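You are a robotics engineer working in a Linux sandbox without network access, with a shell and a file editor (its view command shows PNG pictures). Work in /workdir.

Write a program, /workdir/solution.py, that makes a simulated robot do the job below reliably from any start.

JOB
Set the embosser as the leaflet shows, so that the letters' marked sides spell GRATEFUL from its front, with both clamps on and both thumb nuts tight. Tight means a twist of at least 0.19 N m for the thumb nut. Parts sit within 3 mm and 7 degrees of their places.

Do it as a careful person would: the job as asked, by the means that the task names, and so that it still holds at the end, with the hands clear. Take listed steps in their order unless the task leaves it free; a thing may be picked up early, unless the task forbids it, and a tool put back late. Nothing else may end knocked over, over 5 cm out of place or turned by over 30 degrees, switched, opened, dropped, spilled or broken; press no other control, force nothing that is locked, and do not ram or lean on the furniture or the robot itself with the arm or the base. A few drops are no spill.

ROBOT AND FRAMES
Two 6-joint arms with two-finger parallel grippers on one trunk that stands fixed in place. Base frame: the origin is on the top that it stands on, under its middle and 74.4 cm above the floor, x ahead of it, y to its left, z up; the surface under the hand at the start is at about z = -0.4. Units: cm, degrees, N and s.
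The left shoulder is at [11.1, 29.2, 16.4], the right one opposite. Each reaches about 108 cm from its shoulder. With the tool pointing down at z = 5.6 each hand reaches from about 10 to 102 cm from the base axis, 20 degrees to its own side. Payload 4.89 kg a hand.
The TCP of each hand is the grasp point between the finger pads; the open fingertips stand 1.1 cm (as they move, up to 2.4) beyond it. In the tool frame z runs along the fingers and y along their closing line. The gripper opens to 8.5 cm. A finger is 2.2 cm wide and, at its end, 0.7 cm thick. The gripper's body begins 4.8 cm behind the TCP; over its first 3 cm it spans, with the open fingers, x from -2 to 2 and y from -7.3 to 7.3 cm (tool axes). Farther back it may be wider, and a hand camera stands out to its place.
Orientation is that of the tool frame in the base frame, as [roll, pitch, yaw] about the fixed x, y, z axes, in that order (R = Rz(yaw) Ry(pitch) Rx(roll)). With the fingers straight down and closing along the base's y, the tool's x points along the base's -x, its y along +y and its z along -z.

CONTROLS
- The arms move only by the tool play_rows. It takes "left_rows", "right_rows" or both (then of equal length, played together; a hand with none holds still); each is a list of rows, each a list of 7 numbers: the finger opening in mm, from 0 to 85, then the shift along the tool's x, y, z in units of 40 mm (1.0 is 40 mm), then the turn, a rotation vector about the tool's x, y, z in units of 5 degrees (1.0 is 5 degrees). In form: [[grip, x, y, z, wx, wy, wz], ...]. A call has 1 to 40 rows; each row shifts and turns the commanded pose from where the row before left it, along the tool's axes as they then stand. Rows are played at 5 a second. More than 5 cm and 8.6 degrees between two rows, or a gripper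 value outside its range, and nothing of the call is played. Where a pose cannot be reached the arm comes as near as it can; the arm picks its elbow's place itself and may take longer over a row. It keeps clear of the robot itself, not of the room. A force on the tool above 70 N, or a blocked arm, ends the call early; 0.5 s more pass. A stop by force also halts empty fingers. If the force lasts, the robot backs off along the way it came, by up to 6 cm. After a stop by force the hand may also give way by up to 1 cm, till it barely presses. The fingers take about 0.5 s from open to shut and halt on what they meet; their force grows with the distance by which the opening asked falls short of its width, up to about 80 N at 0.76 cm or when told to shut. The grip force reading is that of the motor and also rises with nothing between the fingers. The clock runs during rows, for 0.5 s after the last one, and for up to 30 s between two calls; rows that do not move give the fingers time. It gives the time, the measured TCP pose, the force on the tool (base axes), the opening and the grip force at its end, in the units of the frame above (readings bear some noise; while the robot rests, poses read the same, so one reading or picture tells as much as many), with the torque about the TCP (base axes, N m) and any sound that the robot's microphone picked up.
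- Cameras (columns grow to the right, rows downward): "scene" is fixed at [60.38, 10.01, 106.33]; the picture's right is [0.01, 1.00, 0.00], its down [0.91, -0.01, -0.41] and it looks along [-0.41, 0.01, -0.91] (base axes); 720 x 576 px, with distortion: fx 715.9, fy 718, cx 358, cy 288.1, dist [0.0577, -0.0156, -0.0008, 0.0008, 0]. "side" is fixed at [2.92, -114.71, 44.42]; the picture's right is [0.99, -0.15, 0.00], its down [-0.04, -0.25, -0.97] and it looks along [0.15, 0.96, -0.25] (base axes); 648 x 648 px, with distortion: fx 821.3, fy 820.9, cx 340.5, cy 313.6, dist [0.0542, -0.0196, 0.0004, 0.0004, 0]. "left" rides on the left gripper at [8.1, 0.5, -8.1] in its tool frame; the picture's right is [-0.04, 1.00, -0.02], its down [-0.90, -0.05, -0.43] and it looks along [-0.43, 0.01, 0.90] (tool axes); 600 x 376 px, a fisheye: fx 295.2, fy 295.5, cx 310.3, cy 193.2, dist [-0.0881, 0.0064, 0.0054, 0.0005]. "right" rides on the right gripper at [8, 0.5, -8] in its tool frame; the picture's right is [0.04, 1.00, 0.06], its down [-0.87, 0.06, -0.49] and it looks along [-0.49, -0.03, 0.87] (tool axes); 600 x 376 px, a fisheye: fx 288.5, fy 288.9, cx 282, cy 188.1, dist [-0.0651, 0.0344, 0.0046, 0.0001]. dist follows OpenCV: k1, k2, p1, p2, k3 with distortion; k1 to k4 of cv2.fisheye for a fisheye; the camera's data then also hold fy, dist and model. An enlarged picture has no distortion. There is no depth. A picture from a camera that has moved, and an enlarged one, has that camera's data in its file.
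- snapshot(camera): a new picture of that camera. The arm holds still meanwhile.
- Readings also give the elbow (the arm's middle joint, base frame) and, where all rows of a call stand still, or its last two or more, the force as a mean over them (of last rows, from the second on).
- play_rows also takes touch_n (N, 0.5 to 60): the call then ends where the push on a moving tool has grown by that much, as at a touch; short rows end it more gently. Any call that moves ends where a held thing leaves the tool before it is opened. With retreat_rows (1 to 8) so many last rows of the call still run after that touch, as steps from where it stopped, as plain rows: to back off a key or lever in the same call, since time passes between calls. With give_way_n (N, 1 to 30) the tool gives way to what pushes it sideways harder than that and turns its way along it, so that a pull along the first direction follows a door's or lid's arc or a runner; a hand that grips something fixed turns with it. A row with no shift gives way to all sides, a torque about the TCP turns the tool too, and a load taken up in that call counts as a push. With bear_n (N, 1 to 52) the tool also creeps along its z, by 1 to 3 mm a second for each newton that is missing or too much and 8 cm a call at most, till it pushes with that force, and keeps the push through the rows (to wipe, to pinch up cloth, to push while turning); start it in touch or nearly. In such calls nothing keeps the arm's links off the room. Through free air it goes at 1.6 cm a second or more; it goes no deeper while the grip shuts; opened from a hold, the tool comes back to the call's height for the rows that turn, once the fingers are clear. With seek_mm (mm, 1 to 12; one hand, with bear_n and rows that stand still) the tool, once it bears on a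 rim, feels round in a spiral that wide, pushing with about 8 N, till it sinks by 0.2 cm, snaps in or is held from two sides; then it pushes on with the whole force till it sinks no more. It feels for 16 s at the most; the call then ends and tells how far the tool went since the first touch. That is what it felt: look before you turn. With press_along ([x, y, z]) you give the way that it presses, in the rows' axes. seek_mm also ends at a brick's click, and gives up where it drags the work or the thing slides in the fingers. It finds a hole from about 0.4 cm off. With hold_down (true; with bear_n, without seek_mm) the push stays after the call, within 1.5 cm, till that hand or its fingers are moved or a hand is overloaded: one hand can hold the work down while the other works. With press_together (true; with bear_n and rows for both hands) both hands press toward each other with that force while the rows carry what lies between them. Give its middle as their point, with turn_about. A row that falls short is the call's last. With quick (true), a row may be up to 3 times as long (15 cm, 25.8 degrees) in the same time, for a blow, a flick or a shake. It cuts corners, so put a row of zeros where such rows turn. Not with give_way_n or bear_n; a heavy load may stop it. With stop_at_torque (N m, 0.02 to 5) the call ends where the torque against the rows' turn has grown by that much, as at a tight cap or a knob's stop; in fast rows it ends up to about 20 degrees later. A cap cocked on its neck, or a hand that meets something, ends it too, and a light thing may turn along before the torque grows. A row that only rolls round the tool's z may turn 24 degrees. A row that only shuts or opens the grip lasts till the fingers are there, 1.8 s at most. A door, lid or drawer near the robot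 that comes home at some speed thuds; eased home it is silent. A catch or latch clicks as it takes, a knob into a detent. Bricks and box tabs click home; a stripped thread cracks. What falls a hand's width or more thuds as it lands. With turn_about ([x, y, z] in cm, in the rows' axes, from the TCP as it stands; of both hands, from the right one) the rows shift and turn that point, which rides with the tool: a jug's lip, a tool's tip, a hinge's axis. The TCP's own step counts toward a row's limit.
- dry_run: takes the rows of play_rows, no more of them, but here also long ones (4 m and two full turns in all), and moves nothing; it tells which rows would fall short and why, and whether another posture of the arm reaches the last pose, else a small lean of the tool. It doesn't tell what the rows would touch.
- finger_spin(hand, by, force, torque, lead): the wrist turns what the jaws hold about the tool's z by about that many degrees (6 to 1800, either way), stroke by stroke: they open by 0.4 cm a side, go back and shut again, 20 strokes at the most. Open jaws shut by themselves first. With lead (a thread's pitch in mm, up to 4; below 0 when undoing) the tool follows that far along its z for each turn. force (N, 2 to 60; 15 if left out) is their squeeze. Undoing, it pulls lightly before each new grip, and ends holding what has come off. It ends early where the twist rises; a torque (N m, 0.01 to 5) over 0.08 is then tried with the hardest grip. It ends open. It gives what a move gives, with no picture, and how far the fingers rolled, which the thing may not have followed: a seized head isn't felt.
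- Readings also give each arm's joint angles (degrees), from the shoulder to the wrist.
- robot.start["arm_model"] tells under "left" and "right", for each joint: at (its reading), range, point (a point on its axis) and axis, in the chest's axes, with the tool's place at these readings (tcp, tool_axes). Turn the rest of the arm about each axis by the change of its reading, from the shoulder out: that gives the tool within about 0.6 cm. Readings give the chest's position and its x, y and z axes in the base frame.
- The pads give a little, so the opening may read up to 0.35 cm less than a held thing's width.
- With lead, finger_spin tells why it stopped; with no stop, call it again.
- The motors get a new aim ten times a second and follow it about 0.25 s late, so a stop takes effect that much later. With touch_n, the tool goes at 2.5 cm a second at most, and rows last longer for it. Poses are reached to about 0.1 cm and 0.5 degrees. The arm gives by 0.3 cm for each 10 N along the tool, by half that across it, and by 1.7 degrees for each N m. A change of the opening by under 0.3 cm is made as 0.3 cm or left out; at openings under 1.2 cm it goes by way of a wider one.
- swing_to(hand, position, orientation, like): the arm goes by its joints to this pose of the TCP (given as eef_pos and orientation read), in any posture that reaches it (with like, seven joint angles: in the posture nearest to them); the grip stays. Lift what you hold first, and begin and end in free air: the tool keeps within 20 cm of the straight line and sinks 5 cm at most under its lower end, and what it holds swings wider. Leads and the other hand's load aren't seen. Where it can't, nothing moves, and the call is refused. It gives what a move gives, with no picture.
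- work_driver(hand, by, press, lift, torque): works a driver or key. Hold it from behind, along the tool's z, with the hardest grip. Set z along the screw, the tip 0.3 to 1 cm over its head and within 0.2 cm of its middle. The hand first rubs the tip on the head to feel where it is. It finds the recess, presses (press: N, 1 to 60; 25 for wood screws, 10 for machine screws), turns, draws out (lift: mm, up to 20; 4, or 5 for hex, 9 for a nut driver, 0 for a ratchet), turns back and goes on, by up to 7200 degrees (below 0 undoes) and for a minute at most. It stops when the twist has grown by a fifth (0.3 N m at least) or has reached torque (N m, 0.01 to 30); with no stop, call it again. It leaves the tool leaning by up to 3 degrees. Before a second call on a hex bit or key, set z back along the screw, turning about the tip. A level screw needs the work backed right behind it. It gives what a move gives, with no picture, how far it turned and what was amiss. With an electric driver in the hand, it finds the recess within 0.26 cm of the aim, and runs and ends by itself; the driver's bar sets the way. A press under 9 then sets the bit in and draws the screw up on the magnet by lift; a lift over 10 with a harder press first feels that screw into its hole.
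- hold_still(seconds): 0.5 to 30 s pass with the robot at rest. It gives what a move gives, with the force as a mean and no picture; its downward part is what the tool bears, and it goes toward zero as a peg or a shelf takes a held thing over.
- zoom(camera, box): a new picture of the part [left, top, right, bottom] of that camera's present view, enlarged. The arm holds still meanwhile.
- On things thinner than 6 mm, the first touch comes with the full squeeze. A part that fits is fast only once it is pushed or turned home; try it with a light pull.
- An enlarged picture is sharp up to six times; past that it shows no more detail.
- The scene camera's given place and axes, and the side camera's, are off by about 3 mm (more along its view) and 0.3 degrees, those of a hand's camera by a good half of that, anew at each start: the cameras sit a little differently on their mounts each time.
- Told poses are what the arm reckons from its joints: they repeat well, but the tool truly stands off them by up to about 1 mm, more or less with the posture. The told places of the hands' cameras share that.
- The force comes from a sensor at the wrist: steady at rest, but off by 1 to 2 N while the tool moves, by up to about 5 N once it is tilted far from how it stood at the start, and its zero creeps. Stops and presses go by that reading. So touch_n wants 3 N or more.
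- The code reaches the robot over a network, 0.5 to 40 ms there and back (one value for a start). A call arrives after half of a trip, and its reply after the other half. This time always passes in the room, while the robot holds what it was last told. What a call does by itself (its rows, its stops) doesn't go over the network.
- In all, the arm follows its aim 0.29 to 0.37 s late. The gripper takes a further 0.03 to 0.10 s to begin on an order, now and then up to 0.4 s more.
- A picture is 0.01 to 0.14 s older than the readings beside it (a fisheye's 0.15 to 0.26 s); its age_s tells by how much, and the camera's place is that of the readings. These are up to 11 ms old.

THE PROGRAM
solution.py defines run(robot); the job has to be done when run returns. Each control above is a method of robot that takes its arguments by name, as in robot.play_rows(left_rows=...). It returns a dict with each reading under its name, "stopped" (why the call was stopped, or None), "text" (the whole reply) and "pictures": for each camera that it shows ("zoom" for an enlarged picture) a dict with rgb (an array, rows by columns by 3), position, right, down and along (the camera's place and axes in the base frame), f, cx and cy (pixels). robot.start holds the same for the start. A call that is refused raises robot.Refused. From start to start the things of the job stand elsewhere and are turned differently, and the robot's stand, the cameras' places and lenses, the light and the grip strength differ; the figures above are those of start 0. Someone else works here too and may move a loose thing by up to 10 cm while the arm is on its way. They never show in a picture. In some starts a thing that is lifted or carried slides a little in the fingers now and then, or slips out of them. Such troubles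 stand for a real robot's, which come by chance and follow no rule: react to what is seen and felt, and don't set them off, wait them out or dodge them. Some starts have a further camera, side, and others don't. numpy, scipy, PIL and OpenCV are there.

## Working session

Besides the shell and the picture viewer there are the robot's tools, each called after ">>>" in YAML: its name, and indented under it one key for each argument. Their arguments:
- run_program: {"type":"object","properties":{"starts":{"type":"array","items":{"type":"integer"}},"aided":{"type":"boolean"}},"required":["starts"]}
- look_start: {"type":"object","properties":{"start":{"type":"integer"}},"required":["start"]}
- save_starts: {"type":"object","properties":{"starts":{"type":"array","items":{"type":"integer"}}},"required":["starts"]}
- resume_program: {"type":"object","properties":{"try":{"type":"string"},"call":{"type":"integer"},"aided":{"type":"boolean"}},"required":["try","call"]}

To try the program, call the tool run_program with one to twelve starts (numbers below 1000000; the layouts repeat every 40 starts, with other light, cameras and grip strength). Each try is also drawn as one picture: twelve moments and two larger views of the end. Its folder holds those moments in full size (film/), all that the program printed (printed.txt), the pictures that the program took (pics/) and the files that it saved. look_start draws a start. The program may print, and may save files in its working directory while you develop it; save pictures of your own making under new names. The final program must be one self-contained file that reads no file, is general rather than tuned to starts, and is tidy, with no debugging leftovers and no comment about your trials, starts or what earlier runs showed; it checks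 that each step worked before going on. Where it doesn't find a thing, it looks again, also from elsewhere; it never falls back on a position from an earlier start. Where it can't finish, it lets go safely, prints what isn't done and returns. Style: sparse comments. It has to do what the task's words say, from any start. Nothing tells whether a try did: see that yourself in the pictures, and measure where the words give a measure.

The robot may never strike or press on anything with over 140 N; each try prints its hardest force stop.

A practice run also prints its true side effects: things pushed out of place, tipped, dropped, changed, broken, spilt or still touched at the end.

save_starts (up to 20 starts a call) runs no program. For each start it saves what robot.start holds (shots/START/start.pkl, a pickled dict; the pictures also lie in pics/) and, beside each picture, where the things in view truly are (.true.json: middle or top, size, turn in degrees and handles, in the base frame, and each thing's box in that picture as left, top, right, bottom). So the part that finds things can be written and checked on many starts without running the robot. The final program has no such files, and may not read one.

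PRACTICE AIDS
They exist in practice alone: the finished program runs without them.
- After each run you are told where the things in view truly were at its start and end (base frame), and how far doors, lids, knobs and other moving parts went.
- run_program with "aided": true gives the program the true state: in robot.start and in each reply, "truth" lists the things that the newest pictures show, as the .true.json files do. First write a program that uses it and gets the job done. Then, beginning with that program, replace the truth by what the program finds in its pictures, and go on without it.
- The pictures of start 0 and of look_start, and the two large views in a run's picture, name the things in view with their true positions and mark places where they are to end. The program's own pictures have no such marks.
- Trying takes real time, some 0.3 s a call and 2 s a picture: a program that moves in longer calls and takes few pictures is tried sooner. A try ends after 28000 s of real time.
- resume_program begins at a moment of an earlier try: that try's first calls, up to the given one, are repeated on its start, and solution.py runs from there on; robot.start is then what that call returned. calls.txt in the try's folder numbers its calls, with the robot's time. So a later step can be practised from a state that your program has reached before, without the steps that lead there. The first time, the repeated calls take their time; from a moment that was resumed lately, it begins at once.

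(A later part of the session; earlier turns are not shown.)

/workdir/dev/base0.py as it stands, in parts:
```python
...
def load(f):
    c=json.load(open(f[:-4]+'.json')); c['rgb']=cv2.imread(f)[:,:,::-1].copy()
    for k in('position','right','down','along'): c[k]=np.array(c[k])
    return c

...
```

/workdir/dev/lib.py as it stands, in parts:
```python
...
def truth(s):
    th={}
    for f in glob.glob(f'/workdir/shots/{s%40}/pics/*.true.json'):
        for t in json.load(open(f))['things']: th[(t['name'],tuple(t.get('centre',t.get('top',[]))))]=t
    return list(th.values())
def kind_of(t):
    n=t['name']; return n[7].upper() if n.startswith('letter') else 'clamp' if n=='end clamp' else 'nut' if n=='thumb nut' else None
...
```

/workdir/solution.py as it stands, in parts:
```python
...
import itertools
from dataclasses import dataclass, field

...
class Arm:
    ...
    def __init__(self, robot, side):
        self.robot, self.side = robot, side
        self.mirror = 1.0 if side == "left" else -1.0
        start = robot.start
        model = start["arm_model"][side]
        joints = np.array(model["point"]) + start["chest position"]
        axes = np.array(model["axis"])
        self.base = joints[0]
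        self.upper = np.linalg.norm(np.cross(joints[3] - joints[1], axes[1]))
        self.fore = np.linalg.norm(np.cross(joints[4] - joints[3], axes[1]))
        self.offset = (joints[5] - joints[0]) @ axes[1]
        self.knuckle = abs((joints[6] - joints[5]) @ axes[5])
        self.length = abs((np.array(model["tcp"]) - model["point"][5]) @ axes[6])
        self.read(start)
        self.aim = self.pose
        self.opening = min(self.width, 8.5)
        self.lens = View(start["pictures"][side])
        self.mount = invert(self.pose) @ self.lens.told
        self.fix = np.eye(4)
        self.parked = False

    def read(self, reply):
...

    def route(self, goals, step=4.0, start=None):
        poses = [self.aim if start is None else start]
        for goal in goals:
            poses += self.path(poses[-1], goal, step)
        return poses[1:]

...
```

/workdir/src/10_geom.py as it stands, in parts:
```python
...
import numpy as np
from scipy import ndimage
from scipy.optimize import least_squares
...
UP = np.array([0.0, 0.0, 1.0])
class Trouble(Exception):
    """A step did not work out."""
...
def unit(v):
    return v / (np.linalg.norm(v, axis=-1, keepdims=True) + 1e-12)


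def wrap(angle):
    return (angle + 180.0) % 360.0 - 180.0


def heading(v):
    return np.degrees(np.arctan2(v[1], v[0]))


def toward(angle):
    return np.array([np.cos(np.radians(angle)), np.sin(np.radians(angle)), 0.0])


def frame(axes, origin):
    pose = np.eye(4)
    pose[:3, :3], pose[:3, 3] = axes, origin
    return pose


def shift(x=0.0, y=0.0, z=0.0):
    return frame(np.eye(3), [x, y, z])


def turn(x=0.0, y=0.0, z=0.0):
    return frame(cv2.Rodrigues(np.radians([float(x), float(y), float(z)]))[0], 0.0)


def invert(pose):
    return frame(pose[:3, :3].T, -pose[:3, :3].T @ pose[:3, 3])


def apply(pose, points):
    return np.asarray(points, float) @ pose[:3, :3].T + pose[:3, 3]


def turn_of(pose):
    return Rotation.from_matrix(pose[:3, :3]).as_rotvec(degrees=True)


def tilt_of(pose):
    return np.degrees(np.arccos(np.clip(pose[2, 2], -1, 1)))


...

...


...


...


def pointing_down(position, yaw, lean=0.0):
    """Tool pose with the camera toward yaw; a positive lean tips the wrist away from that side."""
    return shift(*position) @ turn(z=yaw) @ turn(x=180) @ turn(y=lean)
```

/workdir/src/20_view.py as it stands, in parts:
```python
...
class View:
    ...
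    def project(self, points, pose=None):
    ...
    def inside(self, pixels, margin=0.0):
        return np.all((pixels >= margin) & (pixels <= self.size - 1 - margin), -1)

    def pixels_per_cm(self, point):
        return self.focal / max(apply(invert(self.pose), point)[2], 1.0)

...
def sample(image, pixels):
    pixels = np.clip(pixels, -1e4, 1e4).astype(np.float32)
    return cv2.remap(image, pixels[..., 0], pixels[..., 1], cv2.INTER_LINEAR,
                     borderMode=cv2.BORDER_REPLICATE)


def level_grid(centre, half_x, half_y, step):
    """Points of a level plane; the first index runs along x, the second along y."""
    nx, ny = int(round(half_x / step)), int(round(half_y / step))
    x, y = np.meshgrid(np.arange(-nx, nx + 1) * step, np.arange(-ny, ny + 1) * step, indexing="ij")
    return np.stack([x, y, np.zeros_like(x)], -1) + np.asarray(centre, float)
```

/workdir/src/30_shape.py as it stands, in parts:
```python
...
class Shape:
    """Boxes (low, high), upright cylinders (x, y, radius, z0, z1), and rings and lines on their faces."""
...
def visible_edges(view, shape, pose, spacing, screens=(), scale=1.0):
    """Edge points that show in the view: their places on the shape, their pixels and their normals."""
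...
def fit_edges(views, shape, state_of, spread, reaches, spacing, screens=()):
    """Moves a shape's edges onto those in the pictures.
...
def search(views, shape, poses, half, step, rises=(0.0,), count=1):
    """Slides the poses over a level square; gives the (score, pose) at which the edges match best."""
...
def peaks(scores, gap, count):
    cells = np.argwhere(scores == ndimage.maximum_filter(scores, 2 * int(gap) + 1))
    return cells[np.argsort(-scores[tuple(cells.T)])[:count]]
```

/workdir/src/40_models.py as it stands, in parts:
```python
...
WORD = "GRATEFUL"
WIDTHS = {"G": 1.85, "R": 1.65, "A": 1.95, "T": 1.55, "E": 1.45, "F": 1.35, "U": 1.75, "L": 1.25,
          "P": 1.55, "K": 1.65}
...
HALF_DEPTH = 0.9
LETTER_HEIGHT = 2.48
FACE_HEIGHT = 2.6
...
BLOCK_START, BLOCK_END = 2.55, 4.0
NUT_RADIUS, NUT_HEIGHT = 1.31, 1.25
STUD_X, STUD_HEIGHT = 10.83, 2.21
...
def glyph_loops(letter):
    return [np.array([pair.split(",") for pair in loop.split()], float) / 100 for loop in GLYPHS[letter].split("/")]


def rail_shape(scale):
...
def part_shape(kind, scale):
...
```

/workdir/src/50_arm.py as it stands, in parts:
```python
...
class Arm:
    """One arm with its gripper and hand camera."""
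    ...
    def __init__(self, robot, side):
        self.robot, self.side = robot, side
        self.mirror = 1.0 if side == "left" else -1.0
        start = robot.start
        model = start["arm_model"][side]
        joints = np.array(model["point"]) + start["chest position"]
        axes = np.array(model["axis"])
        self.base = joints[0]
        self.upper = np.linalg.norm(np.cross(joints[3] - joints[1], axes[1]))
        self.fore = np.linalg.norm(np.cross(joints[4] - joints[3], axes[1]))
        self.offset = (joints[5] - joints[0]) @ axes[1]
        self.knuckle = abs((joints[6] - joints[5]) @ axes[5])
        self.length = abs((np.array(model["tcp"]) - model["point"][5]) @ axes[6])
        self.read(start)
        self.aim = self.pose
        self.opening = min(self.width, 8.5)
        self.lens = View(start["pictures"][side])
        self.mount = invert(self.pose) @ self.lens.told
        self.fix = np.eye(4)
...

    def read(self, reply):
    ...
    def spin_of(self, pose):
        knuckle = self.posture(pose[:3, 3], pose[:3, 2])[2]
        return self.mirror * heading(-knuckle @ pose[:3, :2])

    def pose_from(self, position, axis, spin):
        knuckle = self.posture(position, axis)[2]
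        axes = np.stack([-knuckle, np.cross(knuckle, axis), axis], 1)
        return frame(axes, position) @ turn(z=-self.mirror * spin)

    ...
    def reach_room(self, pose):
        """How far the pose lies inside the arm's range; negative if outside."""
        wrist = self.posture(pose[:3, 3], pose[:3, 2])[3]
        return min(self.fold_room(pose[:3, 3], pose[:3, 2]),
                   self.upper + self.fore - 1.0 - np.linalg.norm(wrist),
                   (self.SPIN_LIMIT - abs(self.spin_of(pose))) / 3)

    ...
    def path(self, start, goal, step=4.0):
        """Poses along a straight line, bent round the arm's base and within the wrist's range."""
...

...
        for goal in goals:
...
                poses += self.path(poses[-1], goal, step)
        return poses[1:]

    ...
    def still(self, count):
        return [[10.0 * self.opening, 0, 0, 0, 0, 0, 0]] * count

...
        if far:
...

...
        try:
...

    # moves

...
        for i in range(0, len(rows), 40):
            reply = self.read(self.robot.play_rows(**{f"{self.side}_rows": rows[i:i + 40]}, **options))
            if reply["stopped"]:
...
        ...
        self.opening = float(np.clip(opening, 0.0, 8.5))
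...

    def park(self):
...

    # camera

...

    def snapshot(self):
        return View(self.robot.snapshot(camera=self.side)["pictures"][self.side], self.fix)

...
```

View /workdir/view/a.png

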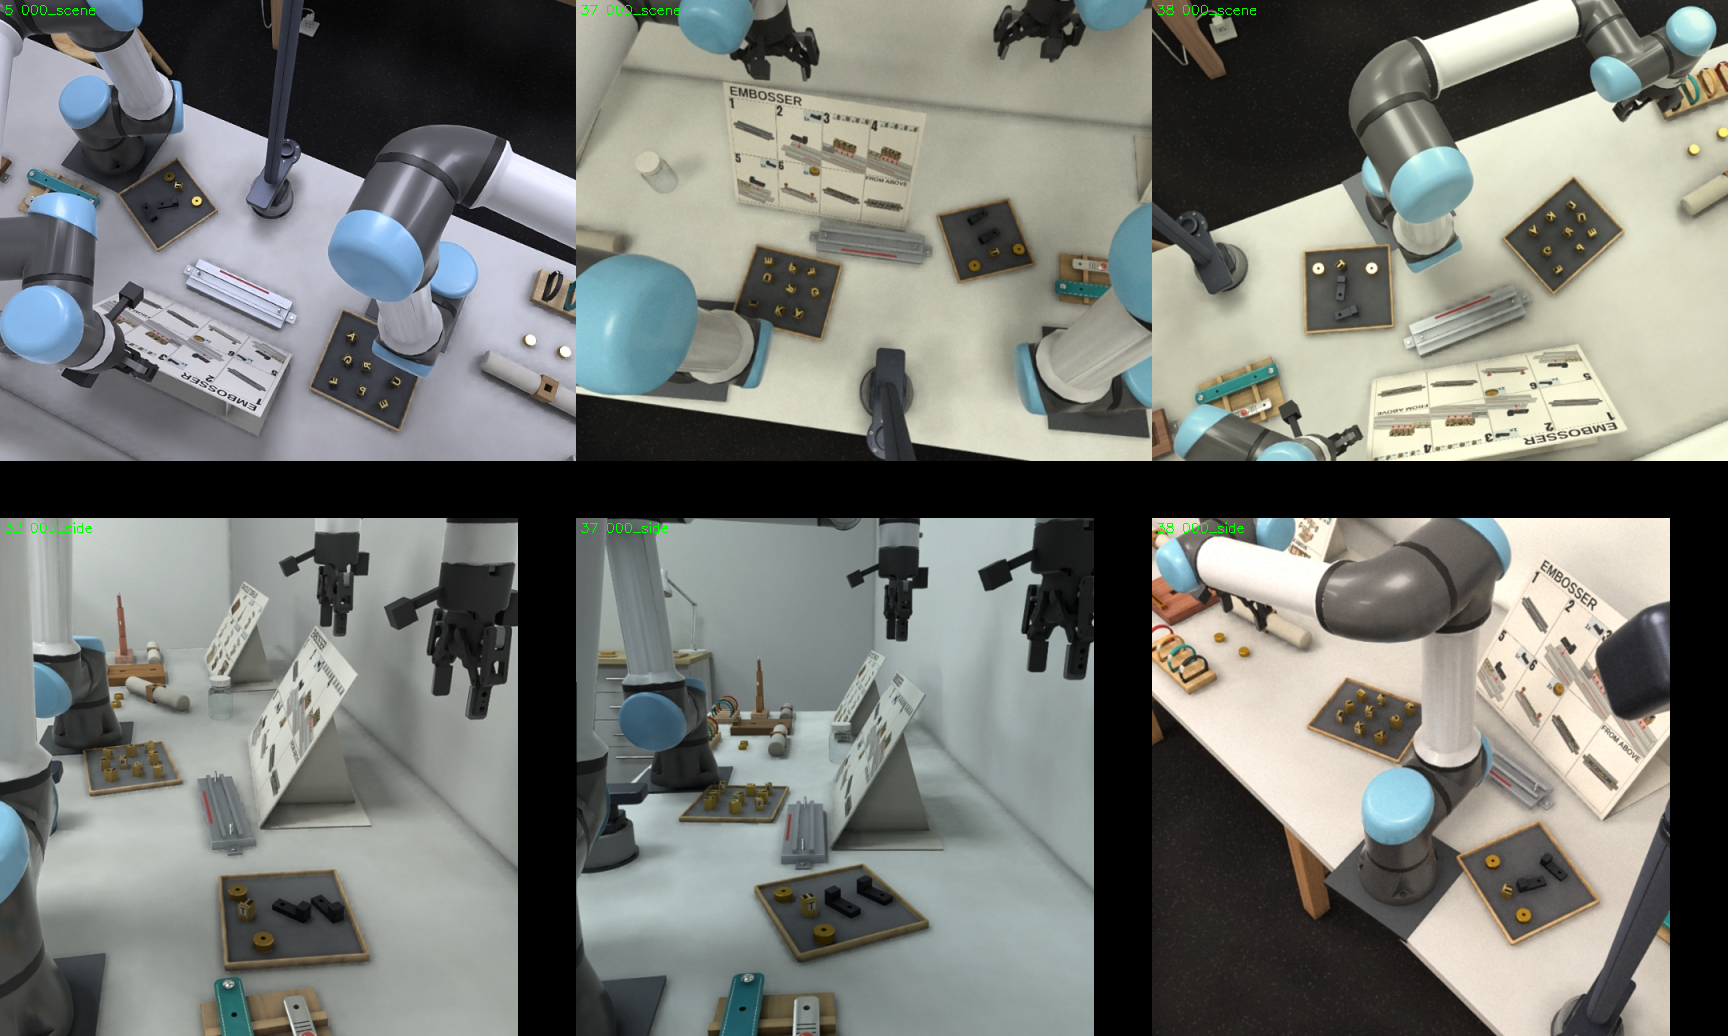

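```bash
cd /workdir && cat >> src/40_models.py <<'E'


def busy_places(view, centre):
    """Where small yellow things lie on a dark ground, the likeliest first."""
    grid = level_grid(centre, 45, 60, 0.25)
    colours, shown = view.colours(grid)
    tone = np.log(colours + 25)
    spots = cv2.morphologyEx(tone[..., 0] - tone[..., 2], cv2.MORPH_TOPHAT, np.ones((17, 17)))
    ground = cv2.erode(tone.mean(2), np.ones((9, 9)))
    dark = ground < np.percentile(tone.mean(2)[shown], 75) - 0.6
    density = ndimage.gaussian_filter(np.clip(spots - 0.1, 0, 0.2) * dark * shown, 28)
    density /= 40 + np.linalg.norm(grid - centre, axis=2)
    return [grid[i, j] for i, j in peaks(density, 30, 4)]


def measure_rail(views, pose, scale, scale_doubt):
    """The rail's pose and scale and the camera's fix that suit all of one hand's views, and how well."""
    shape, sights = rail_shape(1.0), []
    for view in views:
        guesses = [shift(z=z) @ pose @ turn(z=yaw) for z in np.arange(-1.6, 1.7, 0.4) for yaw in (-1, 0, 1)]
        _, rough = search([view], rail_shape(scale), guesses, 2.5, 0.1)[0]
        (seen, _, _), share = fit_edges([view], shape, lambda v: (shift(*v[:3]) @ rough @ turn(z=v[3]), scale, None),
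                                        [0.3, 0.3, 0.5, 1.0], [0.15, 0.1, 0.1, 0.07, 0.07], 0.15)
        note('view share', share, seen[:3, 3], heading(seen[:3, 0]))  #DEV
        if share > 0.2:
            sights.append((view, *visible_edges(view, shape, seen, 1.0, scale=scale)[:2]))
    if len(sights) < 3:
        raise Trouble("the hand's camera did not make out the embosser")

    def state_of(v):
        return shift(*v[:3]) @ pose @ turn(z=v[3]), scale + v[4], shift(*v[5:8]) @ turn(*v[8:])

    def misses(v):
        trial, size, fix = state_of(v)
        errors = [view.project(apply(trial, size * points), view.told @ fix) - pixels for view, points, pixels in sights]
        return np.r_[np.concatenate(errors).ravel() / 5, v / spread]

    spread = np.array([2, 2, 2, 2, scale_doubt, 0.3, 0.3, 0.5, 0.2, 0.2, 0.3])
    first = least_squares(misses, np.zeros(11), x_scale=spread, loss="cauchy").x
    return fit_edges([sight[0] for sight in sights], shape, lambda v: state_of(first + v), spread / 4,
                     [0.1, 0.07, 0.07, 0.05, 0.05], 0.1)
E
sed -i 's/^from scipy import ndimage/from scipy import ndimage\nfrom scipy.optimize import least_squares/; s/from dataclasses import dataclass, field/from dataclasses import dataclass, replace/' src/10_geom.py
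cat > src/45_finder.py <<'E'


# ---------------------------------------------------------------- finding parts

@dataclass(eq=False)
class Part:
    kind: str
    shape: Shape
    pose: np.ndarray
    score: float = 0.0

    @property
    def middle(self):
        return apply(self.pose, self.shape.middle)

    @property
    def points(self):
        return apply(self.pose, self.shape.points)

    @property
    def upright(self):
        return tilt_of(self.pose) < 8


class Finder:
    """Finds and measures loose parts in pictures."""

    CELL, PATCH = 0.11, 23
    YAWS = np.arange(0, 360, 7.5)

    def __init__(self, scale):
        self.scale = scale
        self.shapes = {kind: part_shape(kind, scale) for kind in [*WIDTHS, "clamp", "nut"]}
        self.ink = {}
        for letter in WIDTHS:
            ink = np.zeros((301, 301), np.float32)
            cv2.fillPoly(ink, [np.rint(100 * loop + 150).astype(np.int32) for loop in glyph_loops(letter)], 1.0)
            self.ink[letter] = cv2.GaussianBlur(ink, (0, 0), 5)
        reach = self.PATCH // 2 * self.CELL
        patch = level_grid([0, 0, 0], reach, reach, self.CELL)
        masks, stencils = [], []
        for letter, yaw in itertools.product(WIDTHS, self.YAWS):
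            local = apply(turn(z=-yaw), patch)[..., :2]
            mask = np.all(np.abs(local) < self.face_half(letter), -1)
            ink = sample(self.ink[letter], 100 * local + 150)
            masks.append(mask.ravel())
            stencils.append(unit(((ink - ink[mask].mean()) * mask).ravel()))
        self.masks, self.stencils = np.float32(masks).T, np.float32(stencils).T

    @staticmethod
    def face_half(letter):
        return WIDTHS[letter] / 2 - 0.13, HALF_DEPTH - 0.13

    def part(self, kind, pose):
        return Part(kind, self.shapes[kind], pose)

    def letter_guesses(self, view, floor, half):
        """Upright letters standing at the floor point's height, by their glyphs."""
        step, rim = self.CELL * self.scale, self.PATCH // 2
        grid = level_grid(floor + FACE_HEIGHT * self.scale * UP, half + rim * step, half + rim * step, step)
        pixels = view.project(grid)
        tone = sample(view.tone(max(1.0, 0.4 * step * view.pixels_per_cm(floor))), pixels)[..., :2].mean(2)
        contrast = cv2.blur(tone ** 2, (11, 11)) - cv2.blur(tone, (11, 11)) ** 2
        lively = (contrast > 0.1 ** 2) & ndimage.minimum_filter(view.inside(pixels), 17)
        lively, grid = lively[rim:-rim, rim:-rim], grid[rim:-rim, rim:-rim]
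        patches = np.lib.stride_tricks.sliding_window_view(np.exp(tone - 5), (self.PATCH, self.PATCH))[lively]
        patches = patches.reshape(-1, self.PATCH ** 2)
        spread = patches ** 2 @ self.masks - (patches @ self.masks) ** 2 / self.masks.sum(0)
        matches = patches @ self.stencils / np.sqrt(spread + 0.1)
        best, rows = np.zeros(lively.shape), np.cumsum(lively).reshape(lively.shape) - 1
        best[lively] = matches.max(1)
        guesses = []
        for i, j in peaks(best, 0.8 / step, 24):
            if best[i, j] > 0.55:
                for letter, scores in zip(WIDTHS, matches[rows[i, j]].reshape(len(WIDTHS), -1)):
                    if scores.max() > best[i, j] - 0.1:
                        pose = shift(*grid[i, j, :2], floor[2]) @ turn(z=self.YAWS[scores.argmax()])
                        guesses.append(self.part(letter, pose))
        return guesses

    def outline_guesses(self, view, kind, floor, half, count):
        yaws = [0] if kind == "nut" else np.arange(0, 360, 4)
        poses = [shift(*floor) @ turn(z=yaw) @ shift(x=-self.shapes[kind].middle[0]) for yaw in yaws]
        return [self.part(kind, pose) for _, pose in search([view], self.shapes[kind], poses, half, 0.12, count=count)]

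    def glyph_match(self, view, part):
        face = level_grid([0, 0, FACE_HEIGHT], *self.face_half(part.kind), 0.04)
        seen = view.colours(apply(part.pose, self.scale * face))[0][..., :2].mean(2)
        ink = sample(self.ink[part.kind], 100 * face[..., :2] + 150)
        return float(unit((seen - seen.mean()).ravel()) @ unit((ink - ink.mean()).ravel()))

    def refine(self, views, part, spread, reaches=(0.2, 0.15, 0.1, 0.07, 0.05), screens=()):
        """Fits the part to the views; spread is the doubt in its shift and turn, in its own axes."""
        pivot = shift(*part.shape.middle)
        start, back = part.pose @ pivot, invert(pivot)
        (pose, _, _), share = fit_edges(views, part.shape,
                                        lambda v: (start @ shift(*v[:3]) @ turn(*v[3:]) @ back, 1.0, None),
                                        np.maximum(spread, 1e-3), reaches, 0.08, screens)
        return replace(part, pose=pose, score=share)

    def rating(self, view, part):
        """How much the picture looks like the fitted part; above 1 it is taken for one."""
        if part.kind in WIDTHS:
            return min(self.glyph_match(view, part) / 0.72, part.score / 0.25)
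        return part.score / 0.4

    def standing(self, view, floor, half, kinds=None, screens=()):
        """The upright parts in a square round the floor point."""
        kinds = kinds or list(self.shapes)
        guesses = self.letter_guesses(view, floor, half) if set(kinds) & set(WIDTHS) else []
        for kind in {"clamp", "nut"} & set(kinds):
            guesses += self.outline_guesses(view, kind, floor, half, 2 + int(half / 2))
        rated = []
        for guess in guesses:
            part = self.refine([view], guess, [0.2, 0.2, 0.02, 0, 0, 5], screens=screens)
            rated.append((self.rating(view, part), part))
        self.rated = rated  #DEV
        parts = []
        for rating, part in sorted(rated, key=lambda entry: -entry[0]):
            if rating > 1 and not any(overlap(part, other) for other in parts):
                parts.append(part)
        return [part for part in parts if part.kind in kinds]


def overlap(part, other):
    local = apply(invert(other.pose), part.points)
    return np.all((local > other.shape.low + 0.45) & (local < other.shape.high - 0.45), 1).any() or \
        np.linalg.norm(part.middle - other.middle) < 1.0
E
python3 - <<'E'
s=open('/workdir/src/50_arm.py').read()
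a=s.index('    # moves'); b=s.index('    # camera')
new='''    def way_to(self, goal, height):
        """Waypoints up to the height, across and down; a long way leads round the base, high up."""
        ends = [pose[:3, 3] - self.base for pose in (self.aim, goal)]
        bearings = [60 * self.mirror + wrap(heading(end) - 60 * self.mirror) for end in ends]
        far = abs(bearings[1] - bearings[0]) > 100 or max(np.abs(bearings)) > 115
        height = self.HIGH if max(np.abs(bearings)) > 115 else height
        first, last = (shift(z=max(height - pose[2, 3], 0)) @ pose for pose in (self.aim, goal))
        way = [first]
        if far:
            polar = np.array([[bearing, np.clip(np.hypot(*end[:2]), 30, 50), pose[2, 3], self.spin_of(pose)]
                              for bearing, end, pose in zip(bearings, ends, (first, last))])
            for t in np.linspace(0, 1, int(abs(bearings[1] - bearings[0]) / 15) + 2)[1:-1]:
                bearing, radius, z, spin = (1 - t) * polar[0] + t * polar[1]
                axis = unit((1 - t) * first[:3, 2] + t * last[:3, 2])
                way.append(self.pose_from(self.base * [1, 1, 0] + radius * toward(bearing) + z * UP, axis, spin))
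        return way + [last, goal]

    def reaches(self, goal):
        """Whether the robot itself finds the pose in reach and clear of its own body."""
        if self.reach_room(goal) < 0.3:
            return False
        poses = self.route(self.way_to(goal, goal[2, 3] + 6))
        poses = poses[::-(len(poses) // 30 + 1)][::-1]
        rows = self.rows(poses, 100, 100)
        try:
            answer = self.robot.dry_run(**{f"{self.side}_rows": rows})["text"]
        except self.robot.Refused:
            return False
        if "fall short" in answer: note('dry', len(rows), answer)  #DEV
        return "fall short" not in answer

    # moves

    def play(self, poses, pause=3, **options):
        """Runs through the poses; tells why the arm stopped early, if it did."""
        rows = self.rows(poses) + self.still(pause)
        for i in range(0, len(rows), 40):
            reply = self.read(self.robot.play_rows(**{f"{self.side}_rows": rows[i:i + 40]}, **options))
            if reply["stopped"]:
                self.aim = nearest_on([self.aim, *poses], self.pose)
                if not options or 'asked' not in reply["stopped"]: note('STOP', reply["stopped"])  #DEV
                break
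        else:
            self.aim = poses[-1] if poses else self.aim
        if pose_gap(self.aim, self.pose) > 0.6:
            note('GAP', pose_gap(self.aim, self.pose), reply["text"])  #DEV
            self.aim = self.pose
            return reply["stopped"] or "it fell short"
        return reply["stopped"]

    def move(self, *goals, step=4.5):
        stopped = self.play(self.route(goals, step))
        if stopped:
            raise Trouble(f"the {self.side} arm did not get there: {stopped}")

    def go(self, goal, height):
        self.move(*self.way_to(goal, height))

    def feel(self, goal, force, step=0.4):
        """Moves toward the goal until the tool touches something; tells whether it did."""
        return self.play(self.route([goal], step), 2, touch_n=force) is not None

    def grip(self, opening):
        self.opening = float(np.clip(opening, 0.0, 8.5))
        self.play([], 3)

    def park(self):
        rest = self.pose_from(self.base * [1, 1, 0] + 48 * toward(125 * self.mirror) + self.HIGH * UP, -UP, 0.0)
        if pose_gap(rest, self.aim) > 1:
            self.go(rest, self.HIGH)

'''
s=s[:a]+new+s[b:]
s=s.replace("        self.parked = False\n","        self.rail = None\n")
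s=s.replace('''    def route(self, goals, step=4.0, start=None):
        poses = [self.aim if start is None else start]
        for goal in goals:
            poses += self.path(poses[-1], goal, step)
''','''    def route(self, goals, step=4.0):
        poses = [self.aim]
        for goal in goals:
            if pose_gap(poses[-1], goal) > 0.001:
                poses += self.path(poses[-1], goal, step)
''')
s=s.replace('''    def snapshot(self):''','''    def viewpoint(self, target, distance, yaw=None, lean=0.0):
        """A reachable pose, as near as may be to the yaw and lean, from which the camera sees the target."""
        yaw = heading(self.base - target) if yaw is None else yaw
        ahead = self.mount[:3, 3] + distance * turn(y=-18)[:3, 2]
        changes = sorted(itertools.product(range(-90, 91, 30), range(-10, 41, 10)),
                         key=lambda change: abs(change[0]) + abs(change[1] - lean))
        poses = (pointing_down(target, yaw + swing, tip) @ shift(*-ahead) for swing, tip in changes)
        handy = (pose for pose in poses if self.reach_room(pose) > 0.5)
        return next((pose for pose in itertools.islice(handy, 8) if self.reaches(pose)), None)

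    def snapshot(self):''')
open('/workdir/src/50_arm.py','w').write(s)
g=open('/workdir/src/10_geom.py').read()
g=g.replace('''def pointing_down(''','''def pose_error(a, b):
    """The shift and turn from one pose to another; five degrees count as a centimetre."""
    change = invert(a) @ b
    return np.r_[change[:3, 3], turn_of(change) / 5]


def pose_gap(a, b):
    return np.linalg.norm(pose_error(a, b))


def nearest_on(poses, pose):
    """The pose on the line through the poses that is nearest to the given one."""
    options = [poses[0]]
    for a, b in zip(poses, poses[1:]):
        leg = pose_error(a, b)
        part = leg * np.clip(pose_error(a, pose) @ leg / (leg @ leg + 1e-12), 0, 1)
        options.append(a @ shift(*part[:3]) @ turn(*5 * part[3:]))
    return min(options, key=lambda option: pose_gap(option, pose))


def pointing_down(''')
open('/workdir/src/10_geom.py','w').write(g)
E
cat > src/60_grasp.py <<'E'


# ---------------------------------------------------------------- grasps

def tip_reach(opening):
    """How far the fingertips stand beyond the TCP."""
    return np.interp(opening, [0, 1.9, 3, 4, 6, 8.5], [2.36, 2.42, 2.35, 2.25, 1.87, 1.1])


def hand_boxes(opening):
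    half, tip = opening / 2, tip_reach(opening)
    finger = np.array([((-1.1, half, tip - 3.75), (1.1, half + 0.7, tip)),
                       ((-0.75, half + 0.6, tip - 4.5), (0.75, half + 1.35, tip - 0.6)),
                       ((-1.4, half + 0.2, -3.8), (1.4, half + 3.2, tip - 3.8))])
    body = [((-2, -7, -8), (2, 7, -3.8)), ((-4, -4.5, -18), (4, 4.5, -8.6)), ((6.3, -1.3, -11.6), (9.7, 1.8, -8.6))]
    return np.concatenate([finger, np.sort(finger * [1, -1, 1], 1), body])


def hand_screen(arm):
    return Shape(1.0, hand_boxes(arm.width)[:4] + [[-0.08, -0.03, -0.08], [0.08, 0.03, 0.08]]), arm.pose


def clearance(tool, opening, points):
    """The least distance between the hand and the points."""
    local = apply(invert(tool), points)[:, None]
    boxes = hand_boxes(opening)
    return np.maximum(boxes[:, 0] - local, local - boxes[:, 1]).max(2).min(initial=9.0)


def handles(kind, scale):
    """Where a part can be gripped: frames with y along the closing line, and the half sizes of a box there."""
    if kind == "nut":
        found = [([0, 0, NUT_HEIGHT / 2], yaw, [0.7, NUT_RADIUS, 0.5]) for yaw in range(0, 180, 15)]
    elif kind == "clamp":
        found = [([(BLOCK_START + BLOCK_END) / 2, 0, 1.1], 0, [0.72, HALF_DEPTH, 1.1]),
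                 ([1.4, 0, 0.5], 0, [1.1, HALF_DEPTH, 0.5]), ([1.4, 0, 0.5], 90, [HALF_DEPTH, 2.6, 0.5])]
    else:
        half, middle = WIDTHS[kind] / 2, LETTER_HEIGHT / 2
        found = [([0, 0, middle], 0, [half, HALF_DEPTH, middle]), ([0, 0, middle], 90, [HALF_DEPTH, half, middle])]
    return [(shift(*scale * np.array(at)) @ turn(z=yaw), scale * np.array(half)) for at, yaw, half in found]


@dataclass
class Grasp:
    hold: np.ndarray    # the tool's pose in the part's frame
    width: float
    opening: float
    cost: float


def grasps(part, scale, obstacles, leans):
    """Ways to take the part from above with the fingers clear of the obstacles, the firmest first."""
    ground = part.points[:, 2].min()
    found = []
    for place, half in handles(part.kind, scale):
        handle = part.pose @ place
        if abs(handle[2, 1]) > 0.6:
            continue
        face = apply(handle, level_grid([0, 0, 0], half[0] - 0.06, half[2] - 0.06, 0.1)[..., [0, 2, 1]].reshape(-1, 3))
        width = 2 * half[1]
        tip = tip_reach(width)
        for sign, lean in itertools.product((1, -1), leans):
            across = sign * handle[:3, 1]
            level = unit(np.cross(UP, across))
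            axes = np.stack([level, across, np.cross(level, across)], 1) @ turn(y=lean)[:3, :3]
            for offset, height in itertools.product(np.arange(-1.5, 1.51, 0.15), (0.3, 0.7, 1.15, 1.5, 1.8)):
                rise = ground + height + 1.1 * abs(axes[2, 0]) + (half[1] + 1) * abs(axes[2, 1]) - handle[2, 3]
                tool = frame(axes, handle[:3, 3] + offset * level + rise * UP - tip * axes[:, 2])
                local = apply(invert(tool), face)
                area = 0.01 * np.sum((np.abs(local[:, 0]) < 1.1) & (local[:, 2] < tip))
                if area < 0.45:
                    continue
                for spare in (0.9, 0.6, 0.4):
                    room = clearance(tool, width + spare, obstacles)
                    if room > 0.1:
                        cost = (abs(lean) / (15 if lean > 0 else 5) + 0.2 * abs(offset) - np.log(area)
                                + 0.3 / spare + 0.08 / min(room, 1.0))
                        found.append(Grasp(invert(part.pose) @ tool, width, width + spare, cost))
                        break
    return sorted(found, key=lambda grasp: grasp.cost)
E
cat >> dev/lib.py <<'E'
def note(*a): print(*[np.round(x,3) if isinstance(x,(float,np.ndarray,np.floating)) else x for x in a])
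E
cat > dev/feas.py <<'E'
from lib import *
import time
R=pickle.load(open('dev/rails.pkl','rb')); sc=np.load('dev/scales.npy')*.972
class Rb: pass
for s in range(40):
    if s not in R or R[s][0]<.12: continue
    rb=Rb(); rb.start=pickle.load(open(f'shots/{s}/start.pkl','rb')); arms=[Arm(rb,k) for k in('left','right')]
    rail=R[s][1]; k=sc[s]; F=Finder(k); parts=[]
    for t in truth(s):
        if kind_of(t): parts.append(F.part(kind_of(t),shift(*t['centre'][:2],0.05)@turn(z=t['yaw'])@shift(x=-1.4*k*(kind_of(t)=='clamp'))))
    seats=[('clamp',shift(x=-STUD_X*k))]; x=-6.83
    for c in WORD: x+=.0955+WIDTHS[c]/2; seats.append((c,shift(x=x*k))); x+=WIDTHS[c]/2
    seats+=[('clamp',shift(x=STUD_X*k)@turn(z=180))]
    fixed=apply(rail,rail_shape(k).points); out=[]; t0=time.time()
    for kind,seat in seats:
        p=next((q for q in parts if q.kind==kind),None)
        if p is None: out.append('?'); continue
        parts.remove(p); ob=np.concatenate([q.points for q in parts]); ob=ob[np.linalg.norm(ob-p.middle,axis=1)<5.5]
        goal=rail@seat; fx=fixed[np.linalg.norm(fixed-goal[:3,3],axis=1)<6]; r='NONE-'+kind
        for g in grasps(p,k,ob,(0,15,30)):
            if abs(g.hold[1,1])<.9 or clearance(goal@g.hold,g.width-.1,fx)<.15: continue
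            a=[a.side[0] for a in arms if min(a.reach_room(p.pose@g.hold),a.reach_room(goal@g.hold))>.4]
            if a:
                lean=round(180-tilt_of(g.hold)); r=''.join(a)+(f'/{lean}' if lean else '')+(f'({g.opening-g.width:.1f},{g.hold[2,3]-2.42:.1f})' if g.opening-g.width<.8 or g.hold[2,3]>3.7 else ''); break
        out.append(r); fixed=np.r_[fixed,apply(goal,p.shape.points)]
    print(s,' '.join(out),'%.0fs'%(time.time()-t0),flush=True)
E
python3 dev/feas.py
```

```text
0 l lr r r l lr lr r r lr 1s
1 l lr r lr l r lr lr lr lr 1s
2 r/15(0.6,1.3) l/15(0.9,2.0) l/15(0.9,1.3) l/15(0.9,1.3) r l/30(0.9,1.4) NONE-F l/30(0.9,1.4) l/30(0.9,1.7) r 3s
3 l l lr l l r lr r r lr 1s
4 lr lr lr lr l lr lr r lr r 1s
5 l r r r l lr lr r r l 1s
7 lr r r r l lr lr r r lr 1s
8 l lr lr lr l lr(0.6,1.1) lr lr r lr 2s
9 l r r r l lr lr lr lr lr 2s
10 l(0.4,1.1) lr(0.6,1.1) lr r lr lr lr l lr lr 2s
11 l r/15(0.9,2.0) r r l lr lr r r lr 2s
12 l l l(0.9,1.5) l(0.9,1.8) l/15(0.9,1.3) l/15(0.9,1.3) NONE-F l/15(0.9,1.3) l/15(0.9,1.3) r 2s
13 lr lr r lr lr lr lr lr lr lr 1s
14 lr lr lr lr lr l lr lr lr lr 1s
15 r r r r l r r r r lr 1s
16 l lr r r l r lr r r lr 1s
18 NONE-clamp l l l r/30(0.9,1.4) l(0.9,1.8) l/15(0.9,1.4) l/15(0.9,1.4) l/15(0.9,1.4) l/15(0.9,1.4) 2s
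19 lr lr r r lr lr lr lr r r 1s
20 r lr lr lr l lr lr lr lr r 2s
21 lr lr(0.4,1.1) lr r l lr lr r r lr 1s
22 l r l l l r r r r r 1s
23 lr r r r lr lr r r r lr 1s
24 l lr lr lr l l lr lr r l 1s
25 l(0.9,1.5) lr r lr l r lr r r lr 1s
26 r(0.4,1.1) l lr lr l lr l lr r r 1s
27 r r r lr r r r r r lr 1s
28 lr lr lr lr lr r lr lr lr lr 1s
29 lr lr lr r l lr lr lr r lr 1s
30 lr lr r lr l lr r r r lr 1s
31 lr lr r r l lr l r r lr 1s
32 lr lr r lr lr r l r r lr 1s
33 l lr r lr l r lr r r lr 2s
35 l lr r r l r lr r r l 1s
36 lr l lr lr lr r lr r r lr 1s
37 r lr r r l r lr r r r 1s
38 r/15(0.9,1.3) l l l r l l l l lr 1s
39 lr lr l lr lr lr lr l r lr 1s
```

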